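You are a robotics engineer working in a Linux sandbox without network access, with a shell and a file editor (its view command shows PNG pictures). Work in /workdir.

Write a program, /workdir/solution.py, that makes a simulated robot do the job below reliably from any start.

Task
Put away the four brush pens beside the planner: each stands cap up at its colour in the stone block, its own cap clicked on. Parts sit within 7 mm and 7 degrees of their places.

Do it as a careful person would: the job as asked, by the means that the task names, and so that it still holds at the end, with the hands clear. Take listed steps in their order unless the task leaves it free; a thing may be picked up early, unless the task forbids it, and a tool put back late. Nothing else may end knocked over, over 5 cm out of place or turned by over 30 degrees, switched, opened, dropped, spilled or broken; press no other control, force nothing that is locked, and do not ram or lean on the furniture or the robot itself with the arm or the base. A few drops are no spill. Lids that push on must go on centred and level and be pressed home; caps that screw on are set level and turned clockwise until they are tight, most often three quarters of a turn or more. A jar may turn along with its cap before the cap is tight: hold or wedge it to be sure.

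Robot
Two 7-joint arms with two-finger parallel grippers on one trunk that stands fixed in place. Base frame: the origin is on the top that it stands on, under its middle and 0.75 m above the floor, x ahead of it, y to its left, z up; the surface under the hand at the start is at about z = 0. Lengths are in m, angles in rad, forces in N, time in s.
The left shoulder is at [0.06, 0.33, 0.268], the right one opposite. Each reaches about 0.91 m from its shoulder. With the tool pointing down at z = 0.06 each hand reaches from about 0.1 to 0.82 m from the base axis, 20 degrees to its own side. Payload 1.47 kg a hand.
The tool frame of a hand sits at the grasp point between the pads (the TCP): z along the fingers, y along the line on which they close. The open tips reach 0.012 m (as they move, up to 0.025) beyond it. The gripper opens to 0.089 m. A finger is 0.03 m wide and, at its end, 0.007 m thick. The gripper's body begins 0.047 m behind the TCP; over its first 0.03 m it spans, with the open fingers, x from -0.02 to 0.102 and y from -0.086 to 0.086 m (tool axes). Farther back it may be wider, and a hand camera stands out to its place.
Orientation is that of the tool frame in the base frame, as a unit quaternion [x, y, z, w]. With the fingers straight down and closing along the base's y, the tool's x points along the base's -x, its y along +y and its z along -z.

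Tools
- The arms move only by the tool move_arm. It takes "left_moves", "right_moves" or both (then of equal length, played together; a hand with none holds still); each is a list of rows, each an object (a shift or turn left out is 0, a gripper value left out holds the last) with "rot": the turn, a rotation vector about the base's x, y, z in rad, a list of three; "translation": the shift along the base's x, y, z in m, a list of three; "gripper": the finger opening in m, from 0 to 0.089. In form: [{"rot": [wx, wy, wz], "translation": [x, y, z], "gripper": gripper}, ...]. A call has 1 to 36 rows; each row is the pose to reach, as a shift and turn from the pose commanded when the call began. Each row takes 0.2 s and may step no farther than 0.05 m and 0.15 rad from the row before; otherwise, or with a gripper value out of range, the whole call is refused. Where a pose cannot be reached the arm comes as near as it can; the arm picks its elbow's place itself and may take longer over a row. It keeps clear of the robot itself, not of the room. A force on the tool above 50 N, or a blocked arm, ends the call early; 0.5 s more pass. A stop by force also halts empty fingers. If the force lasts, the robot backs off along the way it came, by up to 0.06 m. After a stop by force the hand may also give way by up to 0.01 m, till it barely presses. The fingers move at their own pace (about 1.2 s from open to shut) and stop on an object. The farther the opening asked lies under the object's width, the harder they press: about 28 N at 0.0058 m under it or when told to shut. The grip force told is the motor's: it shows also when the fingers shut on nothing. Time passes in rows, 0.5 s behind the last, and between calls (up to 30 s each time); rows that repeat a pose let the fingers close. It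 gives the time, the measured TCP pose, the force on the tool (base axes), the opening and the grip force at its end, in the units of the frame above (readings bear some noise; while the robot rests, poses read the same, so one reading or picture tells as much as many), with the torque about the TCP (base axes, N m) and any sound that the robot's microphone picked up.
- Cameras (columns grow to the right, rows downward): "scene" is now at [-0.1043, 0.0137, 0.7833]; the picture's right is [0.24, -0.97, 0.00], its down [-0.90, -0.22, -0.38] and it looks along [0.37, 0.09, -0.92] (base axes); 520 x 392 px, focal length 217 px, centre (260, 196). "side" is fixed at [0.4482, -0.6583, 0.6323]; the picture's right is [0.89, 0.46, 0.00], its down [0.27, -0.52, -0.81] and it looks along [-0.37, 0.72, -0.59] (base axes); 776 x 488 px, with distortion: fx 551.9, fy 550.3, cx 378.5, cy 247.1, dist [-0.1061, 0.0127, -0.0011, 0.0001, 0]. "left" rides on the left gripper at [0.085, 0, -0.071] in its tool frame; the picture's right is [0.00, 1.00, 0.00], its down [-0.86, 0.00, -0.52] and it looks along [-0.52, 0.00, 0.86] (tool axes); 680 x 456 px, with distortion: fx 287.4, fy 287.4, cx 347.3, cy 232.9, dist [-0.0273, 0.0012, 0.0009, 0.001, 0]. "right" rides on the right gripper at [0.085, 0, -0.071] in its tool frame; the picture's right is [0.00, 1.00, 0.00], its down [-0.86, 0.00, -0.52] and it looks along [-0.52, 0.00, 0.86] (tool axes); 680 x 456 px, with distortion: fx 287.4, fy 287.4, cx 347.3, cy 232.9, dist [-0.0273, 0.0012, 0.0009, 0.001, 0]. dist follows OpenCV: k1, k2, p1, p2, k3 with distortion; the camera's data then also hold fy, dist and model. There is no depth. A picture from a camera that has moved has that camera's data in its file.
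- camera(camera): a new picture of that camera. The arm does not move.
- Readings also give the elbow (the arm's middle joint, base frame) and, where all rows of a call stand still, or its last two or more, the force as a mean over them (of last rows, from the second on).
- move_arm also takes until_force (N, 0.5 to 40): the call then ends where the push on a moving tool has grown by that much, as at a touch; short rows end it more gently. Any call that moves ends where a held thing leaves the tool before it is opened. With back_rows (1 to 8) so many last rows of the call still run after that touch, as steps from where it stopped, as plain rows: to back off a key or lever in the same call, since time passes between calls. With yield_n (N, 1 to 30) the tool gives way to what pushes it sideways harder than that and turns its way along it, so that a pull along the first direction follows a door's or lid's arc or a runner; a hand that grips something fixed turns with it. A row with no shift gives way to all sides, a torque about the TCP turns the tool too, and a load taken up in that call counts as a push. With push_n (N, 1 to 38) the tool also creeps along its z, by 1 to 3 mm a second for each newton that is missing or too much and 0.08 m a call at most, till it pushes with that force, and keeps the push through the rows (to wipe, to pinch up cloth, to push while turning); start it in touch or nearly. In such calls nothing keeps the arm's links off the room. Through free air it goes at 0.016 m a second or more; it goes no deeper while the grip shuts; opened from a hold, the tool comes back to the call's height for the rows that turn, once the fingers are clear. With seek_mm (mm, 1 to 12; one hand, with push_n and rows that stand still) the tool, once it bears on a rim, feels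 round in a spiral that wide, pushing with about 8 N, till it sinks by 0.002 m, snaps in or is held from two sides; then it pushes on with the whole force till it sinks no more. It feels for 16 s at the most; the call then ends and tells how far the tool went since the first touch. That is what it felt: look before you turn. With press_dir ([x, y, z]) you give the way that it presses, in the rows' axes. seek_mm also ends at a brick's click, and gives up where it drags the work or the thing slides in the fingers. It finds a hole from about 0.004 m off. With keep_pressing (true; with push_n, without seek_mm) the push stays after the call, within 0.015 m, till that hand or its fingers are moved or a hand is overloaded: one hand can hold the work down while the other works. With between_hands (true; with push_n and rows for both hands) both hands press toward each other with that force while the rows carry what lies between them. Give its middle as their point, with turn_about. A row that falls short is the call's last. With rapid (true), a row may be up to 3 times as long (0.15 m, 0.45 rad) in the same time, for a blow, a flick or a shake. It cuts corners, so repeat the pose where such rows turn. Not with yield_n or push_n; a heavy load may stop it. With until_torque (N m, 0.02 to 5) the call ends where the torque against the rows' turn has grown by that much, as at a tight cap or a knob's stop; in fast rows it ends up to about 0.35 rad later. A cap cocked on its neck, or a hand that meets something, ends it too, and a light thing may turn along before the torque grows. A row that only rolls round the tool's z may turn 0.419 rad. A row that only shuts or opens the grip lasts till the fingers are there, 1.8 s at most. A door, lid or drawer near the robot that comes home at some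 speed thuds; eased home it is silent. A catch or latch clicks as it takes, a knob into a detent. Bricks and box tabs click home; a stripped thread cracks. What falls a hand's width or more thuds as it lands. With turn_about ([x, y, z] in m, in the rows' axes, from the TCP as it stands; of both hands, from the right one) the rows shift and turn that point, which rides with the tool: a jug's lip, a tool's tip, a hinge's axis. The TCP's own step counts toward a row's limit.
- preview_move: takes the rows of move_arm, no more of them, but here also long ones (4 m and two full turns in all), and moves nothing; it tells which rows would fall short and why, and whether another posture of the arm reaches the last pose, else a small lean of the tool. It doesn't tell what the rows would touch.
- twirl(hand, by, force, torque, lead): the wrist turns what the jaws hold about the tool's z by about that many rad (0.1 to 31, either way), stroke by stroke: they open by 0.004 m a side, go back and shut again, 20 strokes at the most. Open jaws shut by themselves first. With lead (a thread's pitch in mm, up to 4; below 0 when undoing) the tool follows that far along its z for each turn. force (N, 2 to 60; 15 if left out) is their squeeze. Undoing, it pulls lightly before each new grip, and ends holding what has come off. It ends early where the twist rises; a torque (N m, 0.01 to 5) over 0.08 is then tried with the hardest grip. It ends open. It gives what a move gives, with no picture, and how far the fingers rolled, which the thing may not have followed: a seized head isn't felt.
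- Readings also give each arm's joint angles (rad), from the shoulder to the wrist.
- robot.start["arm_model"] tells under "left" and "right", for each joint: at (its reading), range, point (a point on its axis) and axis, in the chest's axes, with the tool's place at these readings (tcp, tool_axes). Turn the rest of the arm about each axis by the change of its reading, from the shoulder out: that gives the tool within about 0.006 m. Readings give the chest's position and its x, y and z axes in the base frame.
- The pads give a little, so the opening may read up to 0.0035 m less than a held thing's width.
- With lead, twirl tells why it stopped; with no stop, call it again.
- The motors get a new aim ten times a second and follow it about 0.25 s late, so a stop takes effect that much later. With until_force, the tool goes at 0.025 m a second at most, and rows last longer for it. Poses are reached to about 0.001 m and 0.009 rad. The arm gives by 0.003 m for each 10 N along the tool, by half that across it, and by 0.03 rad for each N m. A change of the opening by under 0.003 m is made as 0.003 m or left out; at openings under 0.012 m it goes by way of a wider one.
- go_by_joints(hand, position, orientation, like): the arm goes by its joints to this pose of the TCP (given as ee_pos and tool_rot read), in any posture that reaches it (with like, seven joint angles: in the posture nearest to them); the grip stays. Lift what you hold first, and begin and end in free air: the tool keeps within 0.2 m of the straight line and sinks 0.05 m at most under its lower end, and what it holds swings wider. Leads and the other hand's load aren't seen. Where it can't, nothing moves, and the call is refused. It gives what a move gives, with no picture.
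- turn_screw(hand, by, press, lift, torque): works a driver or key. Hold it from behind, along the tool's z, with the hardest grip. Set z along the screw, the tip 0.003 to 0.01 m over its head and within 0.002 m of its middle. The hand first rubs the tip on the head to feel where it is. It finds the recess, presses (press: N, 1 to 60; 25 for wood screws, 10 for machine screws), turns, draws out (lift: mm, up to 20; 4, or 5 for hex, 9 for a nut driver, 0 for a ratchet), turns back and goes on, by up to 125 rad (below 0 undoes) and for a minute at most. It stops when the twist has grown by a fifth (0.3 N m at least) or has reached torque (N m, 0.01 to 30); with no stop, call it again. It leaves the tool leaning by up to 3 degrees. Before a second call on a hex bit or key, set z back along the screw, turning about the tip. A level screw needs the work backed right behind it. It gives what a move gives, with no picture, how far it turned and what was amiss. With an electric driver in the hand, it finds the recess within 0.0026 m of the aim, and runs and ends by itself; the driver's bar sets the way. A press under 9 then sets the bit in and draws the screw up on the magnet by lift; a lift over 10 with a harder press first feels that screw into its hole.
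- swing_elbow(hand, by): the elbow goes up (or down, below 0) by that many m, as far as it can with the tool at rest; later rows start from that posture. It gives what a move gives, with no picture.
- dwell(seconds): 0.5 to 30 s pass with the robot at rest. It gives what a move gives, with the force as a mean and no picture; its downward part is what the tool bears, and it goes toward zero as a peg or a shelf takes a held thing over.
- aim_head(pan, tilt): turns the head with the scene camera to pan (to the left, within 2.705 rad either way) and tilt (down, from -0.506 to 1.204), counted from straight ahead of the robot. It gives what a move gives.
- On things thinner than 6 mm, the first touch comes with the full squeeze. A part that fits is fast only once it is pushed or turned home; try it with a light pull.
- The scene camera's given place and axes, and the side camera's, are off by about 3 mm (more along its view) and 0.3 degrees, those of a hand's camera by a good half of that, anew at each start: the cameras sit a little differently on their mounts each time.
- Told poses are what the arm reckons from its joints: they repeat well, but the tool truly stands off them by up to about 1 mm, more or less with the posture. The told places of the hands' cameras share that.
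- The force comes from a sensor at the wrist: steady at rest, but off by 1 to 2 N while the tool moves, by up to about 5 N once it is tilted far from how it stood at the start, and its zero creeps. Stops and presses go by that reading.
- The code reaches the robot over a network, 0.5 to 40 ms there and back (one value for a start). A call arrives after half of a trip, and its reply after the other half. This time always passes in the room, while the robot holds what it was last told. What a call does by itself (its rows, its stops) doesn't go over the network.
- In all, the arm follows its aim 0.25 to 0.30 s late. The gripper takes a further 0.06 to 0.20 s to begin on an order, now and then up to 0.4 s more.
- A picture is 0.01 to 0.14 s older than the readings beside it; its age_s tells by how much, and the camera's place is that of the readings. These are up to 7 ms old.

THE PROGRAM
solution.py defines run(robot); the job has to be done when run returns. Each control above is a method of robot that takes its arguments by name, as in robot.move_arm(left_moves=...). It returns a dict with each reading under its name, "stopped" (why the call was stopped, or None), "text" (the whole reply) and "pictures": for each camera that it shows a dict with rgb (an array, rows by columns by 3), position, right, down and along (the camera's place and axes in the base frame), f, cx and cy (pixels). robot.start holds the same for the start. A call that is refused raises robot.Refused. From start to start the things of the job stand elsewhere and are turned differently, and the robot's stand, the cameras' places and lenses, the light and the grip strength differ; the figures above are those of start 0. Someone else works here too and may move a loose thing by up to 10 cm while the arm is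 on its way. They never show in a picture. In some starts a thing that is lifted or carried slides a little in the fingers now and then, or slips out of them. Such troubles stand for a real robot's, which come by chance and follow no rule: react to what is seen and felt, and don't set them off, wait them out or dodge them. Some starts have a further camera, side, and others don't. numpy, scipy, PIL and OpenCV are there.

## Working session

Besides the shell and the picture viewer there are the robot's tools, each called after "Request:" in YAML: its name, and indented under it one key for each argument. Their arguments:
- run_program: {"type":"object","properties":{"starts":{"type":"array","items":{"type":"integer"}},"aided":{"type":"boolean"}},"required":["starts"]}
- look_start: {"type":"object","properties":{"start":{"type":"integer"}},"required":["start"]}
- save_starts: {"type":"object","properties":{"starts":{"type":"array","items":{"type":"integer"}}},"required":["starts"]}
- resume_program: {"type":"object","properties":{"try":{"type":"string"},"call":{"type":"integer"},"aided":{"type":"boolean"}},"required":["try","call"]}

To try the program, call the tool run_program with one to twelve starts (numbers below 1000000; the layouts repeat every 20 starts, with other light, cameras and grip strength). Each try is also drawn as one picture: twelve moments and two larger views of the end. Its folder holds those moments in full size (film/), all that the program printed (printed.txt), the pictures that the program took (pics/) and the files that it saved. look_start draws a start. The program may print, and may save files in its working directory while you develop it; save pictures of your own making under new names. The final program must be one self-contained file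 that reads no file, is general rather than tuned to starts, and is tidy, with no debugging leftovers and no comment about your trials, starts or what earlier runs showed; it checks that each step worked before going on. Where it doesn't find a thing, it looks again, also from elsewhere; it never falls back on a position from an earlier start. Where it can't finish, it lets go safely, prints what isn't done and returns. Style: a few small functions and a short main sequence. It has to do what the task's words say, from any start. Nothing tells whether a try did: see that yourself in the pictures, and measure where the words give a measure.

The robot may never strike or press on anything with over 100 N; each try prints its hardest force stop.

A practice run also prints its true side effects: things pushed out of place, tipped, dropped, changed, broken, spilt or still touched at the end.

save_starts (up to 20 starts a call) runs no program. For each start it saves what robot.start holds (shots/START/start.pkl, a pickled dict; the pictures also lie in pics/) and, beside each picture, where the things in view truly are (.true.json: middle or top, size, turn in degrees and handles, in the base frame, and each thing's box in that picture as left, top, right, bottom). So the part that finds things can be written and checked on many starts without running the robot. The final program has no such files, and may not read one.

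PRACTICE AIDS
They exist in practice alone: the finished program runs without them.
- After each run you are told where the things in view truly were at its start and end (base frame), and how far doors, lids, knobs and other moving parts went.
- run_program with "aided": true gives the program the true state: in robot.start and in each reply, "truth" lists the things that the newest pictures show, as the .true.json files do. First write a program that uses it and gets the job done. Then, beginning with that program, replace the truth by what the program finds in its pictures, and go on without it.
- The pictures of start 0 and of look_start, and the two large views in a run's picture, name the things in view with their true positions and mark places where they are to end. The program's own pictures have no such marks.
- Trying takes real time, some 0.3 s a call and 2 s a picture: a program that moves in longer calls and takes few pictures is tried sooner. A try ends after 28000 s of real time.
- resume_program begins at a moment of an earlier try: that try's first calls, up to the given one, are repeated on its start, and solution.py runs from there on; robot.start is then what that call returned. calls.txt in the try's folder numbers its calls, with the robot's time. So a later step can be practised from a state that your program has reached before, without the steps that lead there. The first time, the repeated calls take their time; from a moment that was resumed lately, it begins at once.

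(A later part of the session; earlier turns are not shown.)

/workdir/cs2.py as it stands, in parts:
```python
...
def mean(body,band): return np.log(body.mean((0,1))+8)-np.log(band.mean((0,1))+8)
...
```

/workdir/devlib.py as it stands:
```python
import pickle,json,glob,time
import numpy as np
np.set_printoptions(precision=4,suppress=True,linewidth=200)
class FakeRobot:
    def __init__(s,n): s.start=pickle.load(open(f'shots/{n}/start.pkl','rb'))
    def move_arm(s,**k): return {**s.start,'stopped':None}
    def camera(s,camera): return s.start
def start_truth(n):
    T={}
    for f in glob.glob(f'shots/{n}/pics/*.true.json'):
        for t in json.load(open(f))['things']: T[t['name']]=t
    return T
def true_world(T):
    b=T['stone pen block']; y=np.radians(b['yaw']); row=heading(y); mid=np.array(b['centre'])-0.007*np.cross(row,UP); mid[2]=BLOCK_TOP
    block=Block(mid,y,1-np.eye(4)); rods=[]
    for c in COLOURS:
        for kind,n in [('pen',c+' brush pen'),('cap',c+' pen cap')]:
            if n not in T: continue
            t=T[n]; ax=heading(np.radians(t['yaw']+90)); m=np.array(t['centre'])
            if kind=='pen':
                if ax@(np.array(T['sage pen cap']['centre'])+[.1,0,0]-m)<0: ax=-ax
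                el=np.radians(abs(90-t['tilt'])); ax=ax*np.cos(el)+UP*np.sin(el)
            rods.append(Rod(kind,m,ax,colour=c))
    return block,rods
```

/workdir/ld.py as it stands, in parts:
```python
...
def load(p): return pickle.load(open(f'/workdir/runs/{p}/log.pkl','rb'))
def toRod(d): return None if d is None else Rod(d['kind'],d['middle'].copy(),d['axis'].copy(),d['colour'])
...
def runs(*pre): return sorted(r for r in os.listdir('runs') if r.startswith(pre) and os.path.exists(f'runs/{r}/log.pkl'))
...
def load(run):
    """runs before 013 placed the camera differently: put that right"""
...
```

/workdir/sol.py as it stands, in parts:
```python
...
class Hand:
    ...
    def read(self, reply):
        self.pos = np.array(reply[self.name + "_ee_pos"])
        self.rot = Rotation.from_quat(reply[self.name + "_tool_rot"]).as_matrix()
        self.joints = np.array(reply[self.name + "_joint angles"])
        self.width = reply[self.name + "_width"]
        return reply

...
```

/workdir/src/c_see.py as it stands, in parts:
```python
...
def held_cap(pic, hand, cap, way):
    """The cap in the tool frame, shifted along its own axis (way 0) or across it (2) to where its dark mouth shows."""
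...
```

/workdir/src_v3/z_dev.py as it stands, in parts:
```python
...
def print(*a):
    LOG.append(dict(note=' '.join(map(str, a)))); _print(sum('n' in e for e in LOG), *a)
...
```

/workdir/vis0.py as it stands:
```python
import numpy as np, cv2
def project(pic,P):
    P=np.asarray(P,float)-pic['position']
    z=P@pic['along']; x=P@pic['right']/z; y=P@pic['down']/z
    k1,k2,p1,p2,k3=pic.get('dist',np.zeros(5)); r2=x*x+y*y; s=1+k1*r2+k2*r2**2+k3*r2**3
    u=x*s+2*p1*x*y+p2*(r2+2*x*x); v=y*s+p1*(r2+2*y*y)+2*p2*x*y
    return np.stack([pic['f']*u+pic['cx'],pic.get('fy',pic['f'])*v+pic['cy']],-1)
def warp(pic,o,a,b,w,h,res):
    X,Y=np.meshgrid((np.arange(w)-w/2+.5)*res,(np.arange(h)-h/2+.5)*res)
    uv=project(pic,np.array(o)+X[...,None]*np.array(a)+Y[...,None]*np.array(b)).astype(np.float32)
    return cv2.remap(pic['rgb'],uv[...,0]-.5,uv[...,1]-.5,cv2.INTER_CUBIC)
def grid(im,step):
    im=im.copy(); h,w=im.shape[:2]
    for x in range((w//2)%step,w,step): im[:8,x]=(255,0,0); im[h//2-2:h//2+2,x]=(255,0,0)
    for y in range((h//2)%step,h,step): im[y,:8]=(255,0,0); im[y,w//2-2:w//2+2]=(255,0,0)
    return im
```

```bash
cd /workdir; cat src/d_paths.py src/e_job.py
```

```text
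# ---------------------------------------------------------------- paths

FIXED_POSTS = [  # x, y, radius, bottom, top: the head's pole and the crowded far corners of the desk
    [0, 0, 0.055, 0, 0.14], [-0.03, 0, 0.035, 0, 0.9], [0.75, 0.62, 0.28, 0, 0.16], [0.75, -0.62, 0.28, 0, 0.16]]
STORES_FRONT, STORES_TOP = 0.58, 0.16
HOVER, DEPTH = 0.035, 0.03  # of a pen's butt: over its hole, and in it when it is let go
ENTRY = 0.05  # of a cap over its seat, clear of the brush
CLEAR = 0.27  # a hand above this height is clear of all the things
OPEN_AIR = np.array([0.38, 0.0, 0.28])
ASIDES = np.array([(-0.04, 0.04), (0.07, 0.0), (-0.07, 0.0)])  # pairs of places from which a rod may be measured


@dataclass
class Grip:
    lean: float
    roll: float
    opening: float
    merit: float


GRIPS = [Grip(0, 0, 0.027, 1.0), Grip(-0.2, 0, 0.027, 0.4), Grip(0.2, 0, 0.027, 0.4)]
GRIPS += [Grip(lean, roll, 0.022, 0.15) for lean in (0, -0.2, 0.2) for roll in (-0.13, 0.13)]


def posts_of(block):
    centre = block.middle + 0.007 * block.side
    posts = [[*(centre + s * block.row)[:2], 0.036, 0, BLOCK_TOP] for s in np.linspace(-0.06, 0.06, 5)]
    return posts + [[*(centre + s * block.row + t * block.side)[:2], 0.012, 0, BLOCK_TOP]
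                    for s in (-0.083, 0.083) for t in (-0.026, 0.026)]


def facing(block, rot, aside):
    """The tool's place at which its camera sees the block's swatches past the fingers and what they hold."""
    target = block.middle + (0.085 * (block.side @ rot[:, 1]) + aside) * rot[:, 1]
    return target - rot @ (CAMERA + 0.33 * unit(GAZE + [0.12, 0, 0.07]))


def grasp_pose(rod, grip):
    """Tool place and axes that take a rod by the fingers' ends, just above what it lies on."""
    rot = pitched(frame(rod.axis, -UP), grip.lean, grip.roll)
    shift = 0.0 if rod.kind == "pen" else -0.004
    raised = 0.0007 + 0.015 * abs(grip.lean) + (grip.opening / 2 + 0.008) * abs(grip.roll)
    return rod.middle + shift * rod.axis - (GRIP_DEPTH + raised) * rot[:, 2], rot


def grasp_path(rod, grip, asides):
    """Entry, on the way, the two looks, above, halfway down, grasp."""
    pos, rot = grasp_pose(rod, grip)
    look = pos + 0.085 * UP + (0.025 if rod.kind == "pen" else 0) * rot[:, 0]
    entry = look + [0.4, 0.4, 1.0] * (OPEN_AIR - look)
    high = [entry, (entry + look) / 2, *(look + aside * rot[:, 1] for aside in asides), pos + 0.085 * UP]
    return [(at, rot, WIDE) for at in high] + [(at, rot, grip.opening) for at in (pos + 0.04 * UP, pos)]


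def upright_pose(held, angle, end):
    """Tool place and axes, facing this way, at which a held pen has its butt, or a cap its mouth, down at end."""
    way, length = (1, PEN_LENGTH) if held.kind == "pen" else (-1, CAP_LENGTH)
    rot = frame(way * UP, heading(angle)) @ frame(held.axis, UP).T
    return end + length / 2 * UP - rot @ held.middle, rot


def pen_path(block, held, angle, aside):
    """Look at the block, on the way, ready, the two steps of drawing back, above the hole, in the hole."""
    above, rot = upright_pose(held, angle, block.holes[held.colour] + HOVER * UP)
    inside, tilted = above - (HOVER + DEPTH) * UP, pitched(frame(UP, heading(angle)), -np.pi / 4)
    look, ready = facing(block, tilted, aside), above + 0.04 * UP - 0.02 * heading(angle)
    return [(look, tilted, 0.01), ((look + ready) / 2, pitched(rot, -np.pi / 8), 0.01), (ready, rot, 0.02),
            (inside + 0.06 * UP - 0.045 * heading(angle), rot, 0.02), (inside - 0.025 * heading(angle), rot, 0.02),
            (above, rot, 0.02), (inside, rot, 0.02)]


def cap_path(block, held, angle, aside):
    """Look at the block, on the way, the two looks at the pen, above the tip, pressed home."""
    home, rot = upright_pose(held, angle, np.array([*block.holes[held.colour][:2], CAPPED_TOP - CAP_LENGTH]))
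    tilted = frame(-heading(angle), -UP)
    look, ready = facing(block, tilted, aside), home + 0.045 * UP - 0.04 * heading(angle)
    return [(look, tilted, 0.013), ((look + ready) / 2, pitched(rot, np.pi / 4), 0.013),
            (ready - 0.03 * rot[:, 1], rot, 0.013), (ready + 0.03 * rot[:, 1], rot, 0.013),
            (home + ENTRY * UP, rot, 0.022), (home, rot, 0.022)]


DELIVERY = {"pen": pen_path, "cap": cap_path}


# ---------------------------------------------------------------- the job

WORK_MIDDLE = np.array([0.3, 0.0, 0.0055])
LOOKOUTS = [(0.3, 0.03), (0.42, -0.18), (0.42, 0.18), (0.3, -0.3), (0.3, 0.3), (0.45, -0.42), (0.45, 0.42), (0.22, -0.1)]
PARKED = np.array([1.3, -0.2, -2.3, 1.85, -0.15, 1.4, -1.0])  # hand and elbow outward, the shoulder's bulge backward
PROBES = 0.001 * np.array([  # ahead and aside, to feel for a pen's tip or, more widely, for a hole
    [0, 0], [2, 0], [-2, 0], [-1, 1.6], [1, -1.6], [1, 1.6], [-1, -1.6], [4, 0], [-4, 0], [-3, -1.6], [3, 1.6]])
ATTEMPTS = 16


def nearest(rods, like, within):
    """The rod of the same kind that lies nearest to a given one, if it is near enough."""
    rods = [rod for rod in rods if rod.kind == like.kind and np.linalg.norm(rod.middle - like.middle) < within]
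    return min(rods, key=lambda rod: np.linalg.norm(rod.middle - like.middle), default=None)


def in_tool(rod, pos, rot):
    return Rod(rod.kind, (rod.middle - pos) @ rot, rod.axis @ rot, colour=rod.colour)


def name_colours(rods, colours):
    """Give each of the colours to the rod that it fits, all of them at once."""
    for rod in rods:
        rod.colour = None
    columns = [list(COLOURS).index(colour) for colour in colours]
    costs = np.array([rod.costs[columns] for rod in rods]).reshape(len(rods), len(columns))
    for i, k in zip(*linear_sum_assignment(costs)):
        rods[i].colour = colours[k]


class Job:
    def __init__(self, robot):
        self.hands = [Hand(robot, "left"), Hand(robot, "right")]
        self.hand, self.route, self.block, self.loose = self.hands[0], None, None, []
        self.to_do = {"pen": set(COLOURS), "cap": set(COLOURS)}
        self.filled = set()  # the holes that hold a pen, or may do so
        self.tries = dict.fromkeys(COLOURS, 0)

    # ---- getting about

    def other(self, hand):
        return self.hands[hand is self.hands[0]]

    def posts(self, hand, but=None, reach=0.0):
        """All that an arm has to keep clear of, as upright cylinders, if the desk is free as far as reach."""
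        posts = FIXED_POSTS + [[*each.base[:2], 0.06, 0, 0.3] for each in self.hands]
        posts += [[*self.other(hand).base[:2], 0.07, 0.22, 0.6], [1 + max(STORES_FRONT, reach), 0, 1, 0, STORES_TOP]]
        if self.block:
            posts += posts_of(self.block)
            posts += [[*self.block.holes[colour][:2], 0.007, 0, CAPPED_TOP] for colour in self.filled - {but}]
        return np.array(posts)

    def park(self, hand):
        if np.abs(hand.joints - PARKED).max() > 0.2:
            hand.travel(PARKED, self.posts(hand))

    def call_on(self, hand):
        """Give one hand the desk to itself."""
        self.park(self.other(hand))
        self.hand = hand

    def plan_delivery(self, hand, held, aside=0.0):
        """The best way for a hand to face at a rod's hole: rating, bearing and the joint angles to begin in.
        To cap a pen, the hand has to see it with no other in line."""
        hole = self.block.holes[held.colour]
        beside = any(np.linalg.norm(self.block.holes[other] - hole) < 0.1 for other in self.filled - {held.colour})
        angles = [angle for angle in np.radians(np.arange(70, 300, 10))
                  if held.kind == "pen" or not beside or abs(heading(angle) @ self.block.row) < 0.75]
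        paths = [DELIVERY[held.kind](self.block, held, angle, aside) for angle in angles]
        rating, index, joints = hand.plan(paths, self.posts(hand, but=held.colour))
        return rating, angles[index], joints

    def choose_grasp(self, rod):
        """The hand, grip, route and posture that suit a rod and, if its colour is known, the way to its hole."""
        options = []
        for grip, hand in itertools.product(GRIPS, self.hands):
            if options and max(option[0] for option in options) >= 0.7 * grip.merit:
                break
            routes = [grasp_path(rod, grip, asides + CHANCE.uniform(-0.015, 0.015)) for asides in ASIDES]
            rating, index, joints = hand.plan(routes, self.posts(hand, reach=rod.middle[0] + 0.05), HALF_LENGTH[rod.kind])
            if rating > 0 and rod.colour:
                rating = min(rating, 3 * self.plan_delivery(hand, in_tool(rod, *grasp_pose(rod, grip)))[0])
            options.append((rating * grip.merit, hand, grip, routes[index], joints))
        rating, *choice = max(options, key=lambda option: option[0])
        if rating <= 0:
            raise Trouble(f"no hand can take the {rod.kind} at {rod.middle.round(2)}")
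        return choice

    # ---- finding

    def overlook(self, spot):
        """Look down on the desk from above a spot; notes the block and gives what seems to lie about."""
        hand, rot = self.hands[int(spot[1] < 0)], pitched(frame(-heading(0), -UP), 0.5)
        rating, _, joints = hand.plan([[(np.array([*spot, 0.44]) - rot @ CAMERA, rot, WIDE)]], self.posts(hand))
        if rating <= 0:
            return []
        self.call_on(hand)
        hand.travel(joints, self.posts(hand))
        pic = hand.picture()
        self.block = find_block(pic, spot, 0.28, self.block) or self.block
        rods = [rod for rod in find_rods(pic, WORK_MIDDLE, 0.6) if not self.behind_pens(rod, pic)]
        return sorted(rods, key=lambda rod: rod.middle[1])

    def behind_pens(self, rod, pic):
        """Whether a standing pen is in the line of sight, so that a part of it may have been taken for the rod."""
        sight = np.linspace(rod.middle + 0.3 * HALF_LENGTH[rod.kind] * rod.axis, pic["position"], 100)
        sight = sight[sight[:, 2] < CAPPED_TOP, :2]
        return any(np.linalg.norm(sight - self.block.holes[colour][:2], axis=1).min() < 0.012 for colour in self.filled)

    def inspect(self, rod, within):
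        """Bring a hand over a rod and measure it from two places; gives the grip that will take it."""
        for _ in range(3):
            hand, grip, self.route, joints = self.choose_grasp(rod)
            self.call_on(hand)
            hand.travel(joints, self.posts(hand))
            pics = []
            for pose in self.route[2:4]:
                hand.go(*pose)
                pics.insert(0, hand.picture())
            views = [nearest(find_rods(pic, rod.middle, 0.16, 0.0007), rod, within + 0.008) for pic in pics]
            found = None not in views and stereo_rod(pics, views)
            if not found or not nearest([found], rod, within) or not -0.005 < found.middle[2] < 0.07:
                break
            settled = np.linalg.norm(found.middle - rod.middle) < 0.02 and found.axis @ rod.axis > 0.98
            rod.middle, rod.axis, rod.costs = found.middle, found.axis, found.costs
            if settled:
                return grip
            hand.go(*self.route[0])
        raise Trouble(f"the {rod.kind} is not where it was")

    def confirm(self, rod):
        """Take a close look at what seems to be a rod; gives it back if it is one."""
        try:
            self.inspect(rod, within=0.035)
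            self.hand.go(*self.route[0])
            return rod
        except Trouble:
            self.recover()

    def lying(self, kind, colour):
        return next((rod for rod in self.loose if (rod.kind, rod.colour) == (kind, colour)), None)

    def survey(self):
        """Look from one place after another till all that is left to do is found."""
        known, self.loose = self.loose, []
        for spot in LOOKOUTS:
            for rod in self.overlook(spot):
                if self.block and not nearest(self.loose, rod, 0.025):
                    rod = nearest(known, rod, 0.015) or self.confirm(rod)
                    if rod and not nearest(self.loose, rod, 0.012):
                        self.loose.append(rod)
            for kind in self.to_do:
                name_colours([rod for rod in self.loose if rod.kind == kind], sorted(self.to_do["cap"]))
            if all(self.lying(kind, colour) for kind, colours in self.to_do.items() for colour in colours):
                break
        if self.block is None:
            raise Trouble("the block is not to be seen")

    # ---- handling

    def pick(self, kind, colour):
        """Take a rod up; gives how it sits in the hand."""
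        rod = self.lying(kind, colour)
        if rod is None:
            raise Trouble(f"the {colour} {kind} is not to be seen")
        self.loose.remove(rod)
        grip, hand = self.inspect(rod, within=0.012), self.hand
        flat = abs(rod.axis[2]) < 0.05
        if flat:
            rod.axis = unit(rod.axis * [1, 1, 0])
        pos, rot = grasp_pose(rod, grip)
        hand.go(pos + 0.085 * UP, rot, grip.opening)
        hand.go(pos + 0.02 * UP, rot)
        if hand.move(pos - 0.006 * UP, rot, step=0.0015, until_force=2.5)["stopped"]:
            if hand.pos[2] > pos[2] + 0.005:
                raise Trouble(f"something lies in the way of the fingers at the {colour} {kind}")
            if flat:
                rod.middle[2] += hand.pos[2] - pos[2] + 0.0007
            hand.move(hand.pos + 0.0005 * UP)
        hand.move(grip=0.0)
        hand.keep_hold()
        held = in_tool(rod, hand.pos, hand.rot)
        held.middle[1] = 0
        self.route[-1] = hand.pos, hand.rot, grip.opening
        hand.go(pos + 0.085 * UP)
        hand.go(self.route[0][0])
        hand.keep_hold()
        return held

    def approach(self, held):
        """Carry a rod to the block, find the block anew and turn the rod upright in front of its hole."""
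        hand = self.hand
        for aside in (0, 0.06, -0.06, 0):
            hole = self.block.holes[held.colour]
            rating, angle, joints = self.plan_delivery(hand, held, aside)
            if rating > 0:
                hand.travel(joints, self.posts(hand), HALF_LENGTH[held.kind])
                hand.keep_hold()
                block = find_block(hand.picture(), self.block.middle, 0.12, self.block)
                self.block = block or self.block
                if block and np.linalg.norm(block.holes[held.colour] - hole) < 0.01:
                    path = DELIVERY[held.kind](block, held, angle, aside)
                    hand.go(*path[2][:2])
                    return path, angle
        raise Trouble(f"the {hand.name} hand finds no way to the {held.colour} hole")

    def aim(self, held, hole, angle):
        """Bring the butt of the held pen over a hole, going by how the pen shows in the fingers."""
        hand = self.hand
        for _ in range(4):
            hand.keep_hold()
            held = held_pen(hand.picture(), hand, held)
            if not held:
                raise Trouble("the pen is not to be seen in the fingers")
            above, rot = upright_pose(held, angle, hole + HOVER * UP)
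            if np.linalg.norm(above - hand.pos) < 0.003:
                break
            hand.go(above, rot)
        return held

    def stand(self, colour):
        held = self.pick("pen", colour)
        path, angle = self.approach(held)
        hand, hole = self.hand, self.block.holes[colour]
        self.filled.add(colour)
        held = self.aim(held, hole, angle)
        rim = hole - hand.rot @ (held.middle - PEN_LENGTH / 2 * held.axis)
        for probe in 1.5 * PROBES @ [heading(angle), heading(angle + np.pi / 2)]:
            hand.go(rim + probe + 0.006 * UP)
            hand.move(rim + probe - DEPTH * UP, step=0.002, until_force=8)
            hand.keep_hold()
            if hand.pos[2] < rim[2] - 0.01:
                break
            hand.go(hand.pos + 0.005 * UP)
        else:
            raise Trouble("the pen does not enter its hole")
        hand.move(grip=0.02)
        self.to_do["pen"].discard(colour)
        hand.go(hand.pos - 0.025 * heading(angle))
        hand.go(hand.pos + 0.06 * UP - 0.02 * heading(angle))
        hand.go(*path[0][:2])

    def lean(self, path, colour):
        """How far the neck of a standing pen is off its hole, as seen from two places."""
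        pics, upright = [], np.array([*self.block.holes[colour][:2], NECK])
        for pose in path[2:4]:
            self.hand.go(*pose[:2])
            pics.append(self.hand.picture())
        lines = [(standing_pen(pic, upright), UP) for pic in pics]
        seen = all(point is not None for point, _ in lines)
        lean = stereo_line(pics, lines, upright)[0] - upright if seen else None
        if lean is None or np.linalg.norm(lean) > 0.01:
            self.to_do["pen"].add(colour)
            raise Trouble(f"the {colour} pen is not to be seen in its hole")
        self.to_do["pen"].discard(colour)
        return lean

    def slip_on(self, seat, lean, angle):
        """Lower the held cap over a pen's brush, a little elsewhere each time that it catches; tells if it went on."""
        hand, entry = self.hand, seat + 1.2 * lean + ENTRY * UP
        hand.go(entry - 0.03 * heading(angle))
        for probe in PROBES @ [heading(angle), heading(angle + np.pi / 2)]:
            hand.keep_hold()
            inward = 0.0009 + 2 * (CAP_CORNERS - hand.width)  # the cap settles toward the palm, most on its flats
            spot = entry + probe + inward * heading(angle)
            hand.go(spot)
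            if not hand.move(spot - 0.034 * UP, step=0.002, until_force=2.5)["stopped"]:
                return True
            hand.keep_hold()
            hand.go(np.array([*hand.pos[:2], entry[2]]))
        hand.go(entry - 0.03 * heading(angle))
        return False

    def cap(self, colour):
        path, angle = self.approach(self.pick("cap", colour))
        hand, seat = self.hand, path[-1][0]
        for _ in range(2):
            lean = self.lean(path, colour)
            if self.slip_on(seat, lean, angle):
                break
        else:
            raise Trouble("the cap does not go onto its pen")
        beyond = np.array([*(hand.pos - 0.6 * lean)[:2], seat[2] - 0.012])
        if not any("snap" in hand.move(beyond, step=0.002, until_force=force)["text"] for force in (10, 16, 24)):
            raise Trouble("the cap does not click")
        hand.move(grip=0.022)
        self.to_do["cap"].discard(colour)
        hand.go(hand.pos - 0.04 * heading(angle))
        hand.go(*path[0][:2])

    def recover(self):
        """Draw the hand out from among the things, and lay what it holds back where that came from."""
        hand = self.hand
        if hand.pos[2] < CLEAR:
            if hand.holds():
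                hand.move(hand.pos + 0.065 * UP)
            else:
                hand.move(grip=min(max(hand.width + 0.004, 0.022), WIDE))
            hand.move(hand.pos - 0.045 * hand.rot[:, 2])
            hand.move(hand.pos + max(CLEAR + 0.03 - hand.pos[2], 0) * UP)
        if hand.holds():
            pos, rot, opening = self.route[-1]
            hand.travel(hand.plan([self.route], self.posts(hand))[2], self.posts(hand), held=0.09)
            hand.go(*self.route[4][:2])
            hand.move(pos, rot, step=0.004, until_force=2)
            hand.move(grip=opening)
            hand.go(*self.route[4][:2])
            hand.go(*self.route[0])
        if hand.width < WIDE - 0.005:
            hand.move(grip=WIDE)

    def crowding(self, colour):
        """How near the loose things of a colour lie to the other colours' holes."""
        return min((np.linalg.norm(rod.middle - hole) for rod in self.loose if rod.colour == colour
                    for other, hole in self.block.holes.items() if other != colour), default=1)

    def work(self):
        """Finish one colour after another; those that keep failing go last."""
        self.survey()
        for *_, colour in sorted((self.tries[each] // 3, self.crowding(each), each) for each in self.to_do["cap"]):
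            self.tries[colour] += 1
            if self.lying("pen", colour) or colour not in self.filled:
                self.stand(colour)
            self.cap(colour)


def run(robot):
    job = Job(robot)
    for attempt in range(ATTEMPTS + 3):
        try:
            job.recover()
            if job.to_do["cap"] and attempt < ATTEMPTS:
                job.work()
            for hand in job.hands:
                job.park(hand)
            break
        except (Trouble, robot.Refused) as trouble:
            print(f"Trying again: {trouble}.")
    for kind, colours in job.to_do.items():
        if colours:
            print(f"Not done: {kind} of {', '.join(sorted(colours))}.")
```

```bash
cd /workdir; cat hc2.py; echo ------; cat hc.py; echo ------; cat src/z_dev.py; echo -----; cat ld.py; cat ev_slide.py
```

```text
# reference from the picture at the block (tool down), slide from the pictures at the pen; against the truth
exec(open('ld.py').read())
import types
R=[]
for r in runs('017','018','019','020'):
    L=load(r); last={}; true=None; ref=None
    for e in L:
        if e.get('fn')=='in_tool': held=e['result']
        if e.get('call') in('move_arm','go_by_joints') and 'reply' in e:
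            h=e['hand']; q=e['reply']; p=np.array(q[h+'_ee_pos']); rot=Rotation.from_quat(q[h+'_tool_rot']).as_matrix(); last[h]=types.SimpleNamespace(pos=p,rot=rot,width=q[h+'_width'])
            if 'pick' in e['stack'] and q[h+'_width']<0.016: grasp=toRod(held); grasp.middle[1]=0
            c=[(v['centre']-p)@rot*1e3 for k,v in (e.get('truth') or {}).items() if 'cap' in k and np.linalg.norm(v['centre']-p)<0.035]
            if c: true=c[0]
        if e.get('fn')=='find_block' and true is not None and 'approach' in stack and 'cap' in stack and last[hand].width>0.008:
            ref=held_cap(e['args'][0],last[hand],grasp,0); t0=true
        if e.get('fn')=='standing_pen' and ref:
            now=held_cap(e['args'][0],last[hand],ref,2); R.append((r,n,1e3*(ref.middle-grasp.middle)[0],1e3*(now.middle-ref.middle)[2],true[2]-t0[2],t0[2]-grasp.middle[2]*1e3,t0[0]-ref.middle[0]*1e3,t0[0]-grasp.middle[0]*1e3))
        if e.get('call')=='camera': stack=e['stack']; hand=e['hand']; n=e['n']
A=np.array([r[2:] for r in R]); q=[0,1,5,50,95,99,100]; still=abs(A[:,3])<1.8
print(len(A),'axial corr',np.percentile(A[still,0],q).round(1),'\nslide seen (none true)',np.percentile(A[abs(A[:,2])<1.2,1],q).round(1),'\nx err new',A[still,4].mean().round(2),A[still,4].std().round(2),'old',A[still,5].mean().round(2),A[still,5].std().round(2))
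print([(r[0][4:],r[1],round(r[3],1),round(r[4],1)) for r in R if abs(r[3])>1.7 or abs(r[4])>2.5][::2])
------
exec(open('ld.py').read())
D=[d for d in pickle.load(open('heldcaps.pkl','rb')) if d['true'] is not None and d['true'][3]<10 and d['pose'][2]>0.008]
def mouth_z(d,x):
    pos,rot,_=d['pose']; depths=np.arange(0.002,0.034,0.0002)
    shade=np.log(sample(d['pic'],grid(pos+x*rot[:,0],rot[:,2],depths,rot[:,1],np.arange(-0.006,0.0061,0.0002)))[...,1:].sum(-1)+20)
    disc=(np.hypot(*np.mgrid[-24:25,-24:25])<24).astype(np.float32)
    s=cv2.matchTemplate(shade,disc/disc.sum(),cv2.TM_CCORR); i,j=np.unravel_index(s.argmin(),s.shape)
    return depths[i+24],(j-6)*0.0002,np.median(s)-s.min()
def end_x(d,z):
    pos,rot,_=d['pose']; xs=np.arange(-0.005,-0.045,-0.0002)
    sh=np.log(sample(d['pic'],grid(pos+z*rot[:,2],rot[:,0],xs,rot[:,1],np.arange(-0.003,0.0031,0.0005))).sum(-1)+20).mean(1)
    r=ndimage.gaussian_filter1d(sh,4,order=1); return xs[r.argmax()],r.max()
R=[]
for d in D:
    hm=d['held']['middle']; z,y,c=mouth_z(d,hm[0]+0.024); z4=mouth_z(d,0.0285)[0]; ex,er=end_x(d,0.014)
    R.append([*d['true'],hm[0]*1e3,hm[2]*1e3,z*1e3,z4*1e3,y*1e3,c,ex*1e3,er,d['pose'][2]*1e3,d['hand']=='left']); d['R']=R[-1]
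R=np.array(R); names='tx ty tz tilt hx hz mz mz4 my contrast ex er w left'.split(); col=dict(zip(names,R.T)); globals().update(col)
print(len(R)); print({k:np.percentile(v,[0,2,50,98,100]).round(2).tolist() for k,v in col.items()})
def fit(y,*xs):
    X=np.column_stack([np.ones(len(y)),*xs]); ok=np.ones(len(y),bool)
    for _ in range(3): w=np.linalg.lstsq(X[ok],y[ok],rcond=None)[0]; r=y-X@w; ok=abs(r)<3*r[ok].std()
    print(w.round(2),'rms',r[ok].std().round(2),'out',(~ok).sum(),np.percentile(abs(r),[90,99,100]).round(1)); return r
fit(tz,hz); fit(tz,mz); fit(tz,mz4); fit(tz,mz4,ex); fit(tz,mz4,ex,w); fit(tz,mz4,ex,hx); fit(tz,mz4,tx); fit(tx,hx); fit(tz,mz,ex); fit(tz,ex,hx)
pickle.dump([(d['run'],d['n'],d['R']) for d in D],open('hc.pkl','wb'))
seen=set()
for d in D:
    r=dict(zip(names,d['R'])); k=(d['run'],round(r['tz']),round(r['mz']/2))
    if (abs(r['tz']-20.1)>2.6 or abs(r['mz']-20.2)>3.2) and k not in seen:
        seen.add(k); print(d['run'],d['n'],d['held']['axis'].round(2),*[f'{n}={r[n]:.1f}' for n in 'tx tz tilt hx hz mz w'.split()])
------


# ======== dev only
import sys, pickle, traceback
np.set_printoptions(precision=4, suppress=True, linewidth=200)
LOG = []
def _truth(o):
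    t = o.get('truth')
    if isinstance(t, dict): t = t['things']
    return {x['name']: x for x in t if 'brush pen' in x['name'] or 'pen cap' in x['name'] or 'block' in x['name']} if t else None
class Recorder:
    def __init__(s, robot): s._r = robot; s.start = robot.start; s.Refused = robot.Refused; s.n = 0
    def __getattr__(s, name):
        f = getattr(s._r, name)
        def call(**kw):
            fr = sys._getframe(1); st = []
            while fr: st.append(fr.f_code.co_name); fr = fr.f_back
            e = dict(call=name, stack=[x for x in st[::-1] if not x.startswith(('_', '<', 'run'))], kw={k: v for k, v in kw.items() if 'moves' not in k})
            e['hand'] = kw.get('hand') or kw.get('camera') or ('left' if 'left_moves' in kw else 'right')
            try: o = f(**kw)
            except s.Refused as r:
                e['refused'] = str(r); LOG.append(e); raise
            s.n += 1; e['n'] = s.n
            e['reply'] = {k: v for k, v in o.items() if k != 'truth'}; e['truth'] = _truth(o); LOG.append(e)
            return o
        return call
def _wrap(name):
    f = globals()[name]
    def g(*a, **k):
        r = f(*a, **k)
        def plain(x):
            if isinstance(x, (Rod, Block)): return {k: (v.copy() if hasattr(v, 'copy') else v) for k, v in vars(x).items()}
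            if isinstance(x, Hand): return dict(pos=x.pos.copy(), rot=x.rot.copy(), width=x.width, name=x.name)
            if isinstance(x, (list, tuple)): return [plain(y) for y in x]
            return x
        LOG.append(dict(fn=name, args=plain(a), kwargs=k, result=plain(r))); return r
    globals()[name] = g
for _n in ['find_rods', 'find_block', 'stereo_rod', 'pen_colour_costs', 'held_pen', 'held_cap', 'standing_pen', 'stereo_line', 'in_tool']:
    if _n in globals(): _wrap(_n)
ATTEMPTS = 7
TRUE_COLOURS = False
_pcc = pen_colour_costs
def pen_colour_costs(pic, pen):
    r = _pcc(pic, pen); T = {}
    for e in LOG: T.update(e.get('truth') or {})
    if not TRUE_COLOURS or not T: return r
    return np.array([np.linalg.norm(np.array(T[c + ' brush pen']['centre']) - pen.middle) * 20 if c + ' brush pen' in T else 9 for c in COLOURS])
_print = print
def print(*a):
    LOG.append(dict(note=' '.join(map(str, a)))); _print(sum('n' in e for e in LOG), *a)
_run = run
def run(robot):
    LOG.append(dict(call='start', stack=[], truth=_truth(robot.start), reply={k: v for k, v in robot.start.items() if k not in ('truth', 'pictures')}))
    try: _run(Recorder(robot))
    except Exception: print(traceback.format_exc()[-700:])
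    finally: pickle.dump(LOG, open('log.pkl', 'wb'))
-----
import pickle,sys,glob,os
for f in ['a_head','b_arm','c_see','d_paths','e_job']: exec(open(f'/workdir/src/{f}.py').read())
exec(open('/workdir/devlib.py').read())
import vis0
def load(p): return pickle.load(open(f'/workdir/runs/{p}/log.pkl','rb'))
def toRod(d): return None if d is None else Rod(d['kind'],d['middle'].copy(),d['axis'].copy(),d['colour'])
def montage(ims,cols=2,sc=1,out='v/a.png',labels=None):
    a=[]
    for i,im in enumerate(ims):
        if isinstance(im,dict): im=im['rgb']
        im=np.ascontiguousarray(np.clip(im,0,255).astype(np.uint8)[...,::-1])
        im=cv2.resize(im,None,fx=sc,fy=sc,interpolation=cv2.INTER_AREA if sc<1 else cv2.INTER_CUBIC)
        cv2.putText(im,str(labels[i] if labels else i),(3,14),0,.5,(0,0,255),1); a.append(im)
    H=max(x.shape[0] for x in a); W=max(x.shape[1] for x in a)
    a=[np.pad(x,((0,H-x.shape[0]+1),(0,W-x.shape[1]+1),(0,0))) for x in a]
    while len(a)%cols: a.append(a[0]*0)
    cv2.imwrite(out,np.vstack([np.hstack(a[i:i+cols]) for i in range(0,len(a),cols)]))
def world_of(L):
    T={}
    for e in L:
        if e.get('truth'):
            for k,v in e['truth'].items(): T.setdefault(k,v)
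    return true_world(T)
def old_data():
    D=[]
    for r in ['008_start2','008_start3']:
        L=load(r); blk,rods=world_of(L)
        D+=[(r,e['args'],rods) for e in L if e.get('fn')=='find_rods']
    for n in range(20):
        blk,rods=true_world(start_truth(n)); P=FakeRobot(n).start['pictures']
        D+=[(f's{n}{h[0]}',(P[h],WORK_MIDDLE,0.6),rods) for h in ('left','right')]
    return D
def swap(s,start,end,new):
    i=s.index(start); j=s.index(end,i); return s[:i]+new+s[j:]
def edit(f,*pairs):
    s=open(f).read()
    for a,b in pairs:
        assert a in s,(f,a); s=s.replace(a,b)
    open(f,'w').write(s)
def replace_def(f,start,end,new):
    s=swap(open(f).read(),start,end,new); open(f,'w').write(s)
def calls_of(run,fn):
    """(n, entry, truth so far) for the logged calls of a function"""
    T={}; n=0; out=[]
    for e in load(run):
        n=e.get('n',n); T={**T,**(e.get('truth') or {})}
        if e.get('fn')==fn: out.append((n,e,T))
    return out
def project(pic,p):
    rel=p-pic['position']; d=rel@pic['along']
    return np.array([pic['f']*(rel@pic['right'])/d+pic['cx'],pic['f']*(rel@pic['down'])/d+pic['cy']])
def lying(T):
    return {k:v for k,v in T.items() if ('brush pen' in k or 'pen cap' in k) and v['centre'][2]<0.07}
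def runs(*pre): return sorted(r for r in os.listdir('runs') if r.startswith(pre) and os.path.exists(f'runs/{r}/log.pkl'))
def get_pic(run,n): return list([e for e in load(run) if e.get('n')==n][0]['reply']['pictures'].values())[0]
_load=load
def load(run):
    """runs before 013 placed the camera differently: put that right"""
    L=_load(run)
    if run>='013' or run<'011': return L
    class H: pass
    pose={}; eye={}; at={}
    for e in L:
        if e.get('call') in ('move_arm','go_by_joints') and 'reply' in e:
            h=e['hand']; r=e['reply']; x=H(); x.pos=np.array(r[h+'_ee_pos']); x.rot=Rotation.from_quat(r[h+'_tool_rot']).as_matrix(); x.width=r[h+'_width']; pose[h]=x
        if e.get('call')=='camera':
            h=e['hand']; x=pose[h]; pic=e['reply']['pictures'][h]
            if h not in eye: eye[h]=CAMERA+mount_error({**pic,'position':x.pos+x.rot@CAMERA},x)
            pic['position']=at[id(pic['rgb'])]=x.pos+x.rot@eye[h]
        def fix(a):
            if isinstance(a,dict) and 'rgb' in a: a['position']=at[id(a['rgb'])]
            elif isinstance(a,list): [fix(b) for b in a]
        if 'fn' in e: fix(e['args'])
    return L
_load2=load
def load(run):
    """pictures logged before the white balance get their gains"""
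    import types
    L=_load2(run); pose={}; G={}; at={}
    for e in L:
        if e.get('call') in ('move_arm','go_by_joints') and 'reply' in e:
            h=e['hand']; r=e['reply']; pose[h]=types.SimpleNamespace(pos=np.array(r[h+'_ee_pos']),rot=Rotation.from_quat(r[h+'_tool_rot']).as_matrix(),width=r[h+'_width'])
        if e.get('call')=='camera':
            h=e['hand']; x=pose[h]; pic=e['reply']['pictures'][h]
            if h not in G: G[h]=white_balance({**pic,'position':x.pos+x.rot@CAMERA,'gains':1.0},x)
            pic['gains']=at[id(pic['rgb'])]=1.0 if os.environ.get('NOWB') else G[h]
        def fix(a):
            if isinstance(a,dict) and 'rgb' in a: a['gains']=at[id(a['rgb'])]
            elif isinstance(a,list): [fix(b) for b in a]
        if 'fn' in e: fix(e['args'])
    return L
# the held cap in the tool frame through each capping that needed more than two probes
exec(open('ld.py').read())
for r in runs(*sys.argv[1:]):
    L=load(r); seq=[]; 
    def flush():
        if sum(s[1]=='P' for s in seq)>2:
            print(r[4:],seq[0][0],seq[0][5],' '.join(f"{s[1]}{'' if s[1]!='P' else s[4]}[{s[2][0]:.0f},{s[2][2]:.0f}|{s[3]:.1f}]" for s in seq[:11]), len(seq))
        seq.clear()
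    for e in L:
        if e.get('call') in('move_arm','go_by_joints') and 'reply' in e:
            st=e['stack']; h=e['hand']; q=e['reply']
            if 'cap' not in st or 'inspect' in st: flush(); continue
            p=np.array(q[h+'_ee_pos']); rot=Rotation.from_quat(q[h+'_tool_rot']).as_matrix()
            c=[(v['centre']-p)@rot*1e3 for k,v in (e.get('truth') or {}).items() if 'cap' in k and np.linalg.norm(v['centre']-p)<0.035]
            tag='P' if 'slip_on' in st and 'until_force' in e['kw'] else 'a' if st[-2:]==['go','move'] and 'approach' in st else 'k' if 'pick' in st and p[2]>0.2 else None
            if c and tag and q[h+'_width']<0.016: seq.append((e['n'],tag,c[0],q[h+'_width']*1e3,round(p[2]*1e3),h[0]))
    flush()
```

```bash
cd /workdir; cat > hc2.py <<'EOF'
# reference from the picture at the block (tool down), slide from the pictures at the pen; against the truth
exec(open('ld.py').read())
import types
R=[]
for r in runs('017','018','019','020'):
    L=load(r); last={}; true=None; ref=None; grasp=None
    for e in L:
        if e.get('fn')=='in_tool': held=e['result']
        if e.get('call') in('move_arm','go_by_joints') and 'reply' in e:
            h=e['hand']; q=e['reply']; p=np.array(q[h+'_ee_pos']); rot=Rotation.from_quat(q[h+'_tool_rot']).as_matrix(); last[h]=types.SimpleNamespace(pos=p,rot=rot,width=q[h+'_width'])
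            if 'pick' in e['stack'] and q[h+'_width']<0.016: grasp=toRod(held); grasp.middle[1]=0; ref=None; true=None
            c=[(v['centre']-p)@rot*1e3 for k,v in (e.get('truth') or {}).items() if 'cap' in k and np.linalg.norm(v['centre']-p)<0.035]
            if c: true=c[0]
        if e.get('call')=='camera' and 'cap' in e['stack'] and true is not None and 0.008<last[e['hand']].width<0.016:
            h=e['hand']; pic=dict(e['reply']['pictures'][h]); 
            fns=[x for x in L if x.get('fn') in('find_block','standing_pen') and x['args'][0]['rgb'] is pic['rgb']]
            if not fns: continue
            pic=fns[0]['args'][0]
            if 'approach' in e['stack']: ref=held_cap(pic,last[h],grasp,0); t0=true
            elif ref:
                now=held_cap(pic,last[h],ref,2); R.append((r,e['n'],1e3*(ref.middle-grasp.middle)[0],1e3*(now.middle-ref.middle)[2],true[2]-t0[2],t0[2]-grasp.middle[2]*1e3,t0[0]-ref.middle[0]*1e3,t0[0]-grasp.middle[0]*1e3))
pickle.dump(R,open('hc2.pkl','wb'))
A=np.array([r[2:] for r in R]); q=[0,1,5,50,95,99,100]; still=abs(A[:,3])<1.8
print(len(A),'axial corr',np.percentile(A[still,0],q).round(1),'\nslide seen (none true)',np.percentile(A[abs(A[:,2])<1.2,1],q).round(1),'\nx err new',A[still,4].mean().round(2),A[still,4].std().round(2),'old',A[still,5].mean().round(2),A[still,5].std().round(2))
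print([(r[0][4:],r[1],round(r[3],1),round(r[4],1),round(r[5],1)) for r in R if abs(r[3])>1.7 or abs(r[4])>2.5][::2][:25])
EOF
time python3 hc2.py
```

```text
376 axial corr [-2.  -1.7 -1.1 -0.   1.5  1.9  2.1] 
slide seen (none true) [-1.2 -0.6 -0.3 -0.   0.6  0.9  1.2] 
x err new 0.65 0.61 old 0.72 0.73
[('start23', 104, np.float64(-2.4), np.float64(-2.5), np.float64(-0.3)), ('start40', 98, np.float64(-6.9), np.float64(-6.7), np.float64(-0.7)), ('start42', 102, np.float64(-3.6), np.float64(-3.7), np.float64(-0.3)), ('start29', 266, np.float64(-2.7), np.float64(-1.7), np.float64(-1.2))]
real	0m8.325s
user	0m5.907s
sys	0m2.205s
```

```bash
cd /workdir; python3 ev_slide.py 020 019 | cut -c1-330; python3 -c "
import pickle,collections
R=pickle.load(open('hc2.pkl','rb')); print(collections.Counter(r[0][:3] for r in R))
print([(r[0][4:],r[1],round(float(r[5]),1),round(float(r[3]),1),round(float(r[4]),1),round(float(r[2]),1),round(float(r[6]),1)) for r in R if abs(r[5])>2.3][::2])"
```

```text
start53 94 l k[4,21|13.2] a[5,20|13.2] P208[5,20|13.2] P208[5,21|13.2] P196[4,20|13.2] 5
start59 198 l k[5,21|13.2] a[4,19|13.2] P207[4,19|13.2] P207[4,19|13.2] P197[4,19|13.2] 5
start60 254 l k[6,21|13.1] a[7,21|13.1] P209[6,21|13.1] P209[6,21|13.1] P197[6,20|13.1] 5
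start61 275 l k[5,21|13.2] a[5,21|13.2] P208[5,21|13.2] P208[5,20|13.2] P197[5,20|13.2] 5
start63 261 l k[4,20|13.2] a[4,21|13.2] P206[3,21|13.2] P219[4,21|13.2] P198[3,20|13.2] 5
start54 94 l k[5,25|11.5] a[5,24|11.5] P203[5,23|11.5] P215[5,24|11.5] P191[5,24|11.5] 5
start54 257 r k[4,13|11.5] a[4,13|11.5] P207[4,14|11.5] P207[4,13|11.5] P219[4,14|11.5] P219[4,13|11.5] P207[4,13|11.5] P207[4,13|11.5] P219[4,13|11.5] P196[3,13|11.5] 10
start66 215 l k[4,20|13.3] a[5,21|13.3] P208[5,21|13.3] P208[5,21|13.3] P197[5,21|13.3] 5
start67 198 l k[5,21|13.2] a[5,21|13.2] P208[5,21|13.2] P220[5,21|13.2] P198[5,20|13.2] 5
start70 195 r k[4,20|13.3] a[4,15|12.9] P206[3,15|12.9] P207[4,15|12.9] P207[4,15|12.9] P196[3,11|11.6] 6
start72 146 l k[4,16|12.8] a[4,14|12.4] P219[4,14|12.4] P207[4,14|12.4] P219[4,15|12.4] P219[4,15|12.4] P207[4,15|12.4] P207[4,14|12.4] P219[4,14|12.4] P196[4,15|12.4] 10
start72 219 r k[5,20|13.2] a[6,14|11.6] P223[7,12|11.2] P211[8,12|11.2] P211[7,12|11.2] P212[8,13|11.2] P223[8,12|11.2] P223[8,13|11.2] P211[7,12|11.2] P211[8,12|11.2] P196[8,12|11.2] 11
start73 97 l k[5,21|13.2] a[5,20|13.2] P208[5,20|13.2] P208[5,21|13.2] P197[5,21|13.2] 5
start73 156 l k[4,19|13.2] a[3,16|13.2] P218[3,14|12.7] P206[3,14|12.7] P206[3,14|12.7] P218[3,14|12.7] P206[3,15|12.7] P206[3,14|12.7] P218[3,14|12.7] P196[3,15|12.7] 10
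start73 228 r k[4,21|13.2] a[5,17|13.2] P208[5,17|13.2] P208[5,18|13.2] P208[5,17|13.2] P220[5,17|13.2] P208[5,15|12.7] P208[5,15|12.7] P220[5,15|12.7] P197[5,15|12.7] 10
start73 299 r k[3,20|13.2] a[4,19|13.2] P207[4,19|13.2] P207[4,20|13.2] P197[4,19|13.2] 5
Counter({'020': 98, '019': 94, '017': 92, '018': 92})
[('start25', 99, -2.8, 1.2, 0.3, -2.2, 2.9), ('start25', 151, -2.6, 0.3, -0.7, -2.2, 3.5), ('start25', 206, -3.1, 0.3, 0.4, -0.8, 2.4), ('start29', 99, -2.3, -0.0, -0.7, -1.7, 2.9), ('start40', 165, -4.4, -1.2, -0.3, -3.2, 3.1), ('start42', 271, -2.8, 0.3, -0.1, -0.7, 1.8), ('start29', 152, -4.1, 0.6, 0.4, -2.2, 3.9), ('start50', 217, 4.7, -0.0, -0.3, 1.4, -2.2), ('start52', 98, -3.3, -0.0, -1.2, -1.1, 2.9), ('start57', 260, -3.2, 0.3, -0.7, -2.9, 2.6), ('start62', 285, -2.4, -0.0, 0.4, -2.0, 0.9), ('start63', 103, -5.1, 0.3, 0.9, -2.0, 3.2), ('start54', 207, -6.6, 0.6, -0.9, -3.4, 5.7), ('start54', 262, -6.5, -0.6, -0.4, -5.6, 6.2), ('start70', 149, -2.5, 0.3, -0.0, -1.5, 2.7), ('start70', 200, -5.7, -0.0, 0.4, -4.2, 4.1), ('start72', 98, -5.0, -0.0, 0.2, -1.8, 2.4), ('start72', 151, -6.3, 0.6, 0.3, -3.8, 4.1), ('start72', 224, -5.1, -0.6, -0.7, -3.6, 5.0), ('start73', 161, -4.5, 0.3, 0.4, -3.6, 3.3), ('start73', 233, -3.2, 0.3, -0.1, -2.4, 2.6)]
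```

```bash
cd /workdir; python3 show.py 020_start62 262 290 | cut -c1-220
```

```text
262 mo l ['pick'] 362.5 45.0 280.5 w 13.2 F 0.1 0.1 -0.1   [sac tool 5.7 0.3 20.5 tilt 89]
263 go l ['travel'] 254.6 -66.4 286.6 w 0.0 F -1.4 -0.4 0.0 STOP and): the held thing left the tool; the comma  heard: thud
NOTE Trying again: the left arm was stopped: stopped (left hand): the held thing left the tool; the commanded pose is now the measured one.
264 mo l ['recover'] 256.2 -65.2 286.7 w 88.9 F -0.2 0.0 -0.1  
265 go l ['travel'] 341.2 30.3 337.7 w 88.9 F 0.0 -0.1 0.1  
266 pic l ['overlook']
   block err 1.2 0.9 0.0
   rods [('cap', '73 -70'), ('cap', '448 -92')]
267 go l ['travel'] 423.1 -53.8 280.7 w 88.9 F 0.2 -0.2 0.1  
268 mo l ['inspect'] 424.4 -18.3 110.9 w 88.9 F 0.1 -0.2 -0.2  
269 pic l ['inspect']
270 mo l ['inspect'] 449.1 -83.9 110.5 w 88.9 F 0.2 0.0 -0.2  
271 pic l ['inspect']
   rods [('cap', '448 -92')]
   rods [('cap', '447 -92')]
   stereo_rod 447.0 -92.2 6.5 | -0.947 -0.321 0.000
272 mo l ['confirm'] 422.5 -54.9 280.9 w 88.9 F -0.1 -0.2 0.0  
   in_tool 4.0 0.0 20.7 | 1.000 0.000 0.000
273 go l ['travel'] 422.5 -55.0 280.5 w 88.9 F 0.0 0.0 -0.1  
274 mo l ['inspect'] 427.7 -21.9 111.8 w 88.9 F 0.2 0.1 -0.1  
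275 pic l ['inspect']
276 mo l ['inspect'] 450.4 -89.7 112.3 w 88.9 F 0.2 0.5 0.0  
277 pic l ['inspect']
   rods [('cap', '447 -92')]
   rods [('cap', '447 -92')]
   stereo_rod 447.6 -92.4 5.8 | -0.947 -0.321 0.000
278 mo l ['pick'] 451.3 -90.6 111.5 w 41.1 F 0.0 0.0 -0.1  
279 mo l ['pick'] 451.2 -91.4 46.5 w 27.3 F 0.3 0.0 0.1   [sac tool 5.5 0.1 40.5 tilt 91]
280 mo l ['pick'] 451.8 -91.4 30.7 w 27.3 F 0.0 0.2 0.6 STOP 13 (left hand): the force on the tool changed  [sac tool 6.0 0.3 24.7 tilt 91]
281 mo l ['pick'] 451.8 -91.4 30.7 w 27.3 F 0.1 0.0 0.1   [sac tool 6.0 0.3 24.7 tilt 91]
282 mo l ['pick'] 453.0 -92.2 34.4 w 6.4 F -0.1 0.7 6.1   [sac tool 6.6 -0.7 28.4 tilt 91]
NOTE Trying again: the left hand is empty.
283 mo l ['recover'] 452.9 -92.1 34.4 w 22.0 F 0.1 0.0 -0.1   [sac tool 7.5 -0.5 28.4 tilt 91]
284 mo l ['recover'] 451.4 -91.0 76.6 w 22.0 F -0.1 0.1 -0.1  
285 mo l ['recover'] 451.1 -90.8 299.7 w 22.0 F 0.0 0.2 -0.1  
286 mo l ['recover'] 451.1 -90.8 299.4 w 88.4 F 0.0 0.1 -0.1  
287 go l ['travel'] 340.6 29.9 337.0 w 88.4 F 0.0 0.3 0.1  
288 pic l ['overlook']
   block err -0.2 1.5 0.0
   rods [('cap', '71 -69'), ('cap', '446 -92')]
289 go l ['travel'] 422.7 -54.4 280.1 w 88.4 F 0.1 0.1 0.1  
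290 mo l ['inspect'] 470.7 -154.4 110.6 w 88.4 F -0.3 0.2 0.1  
```

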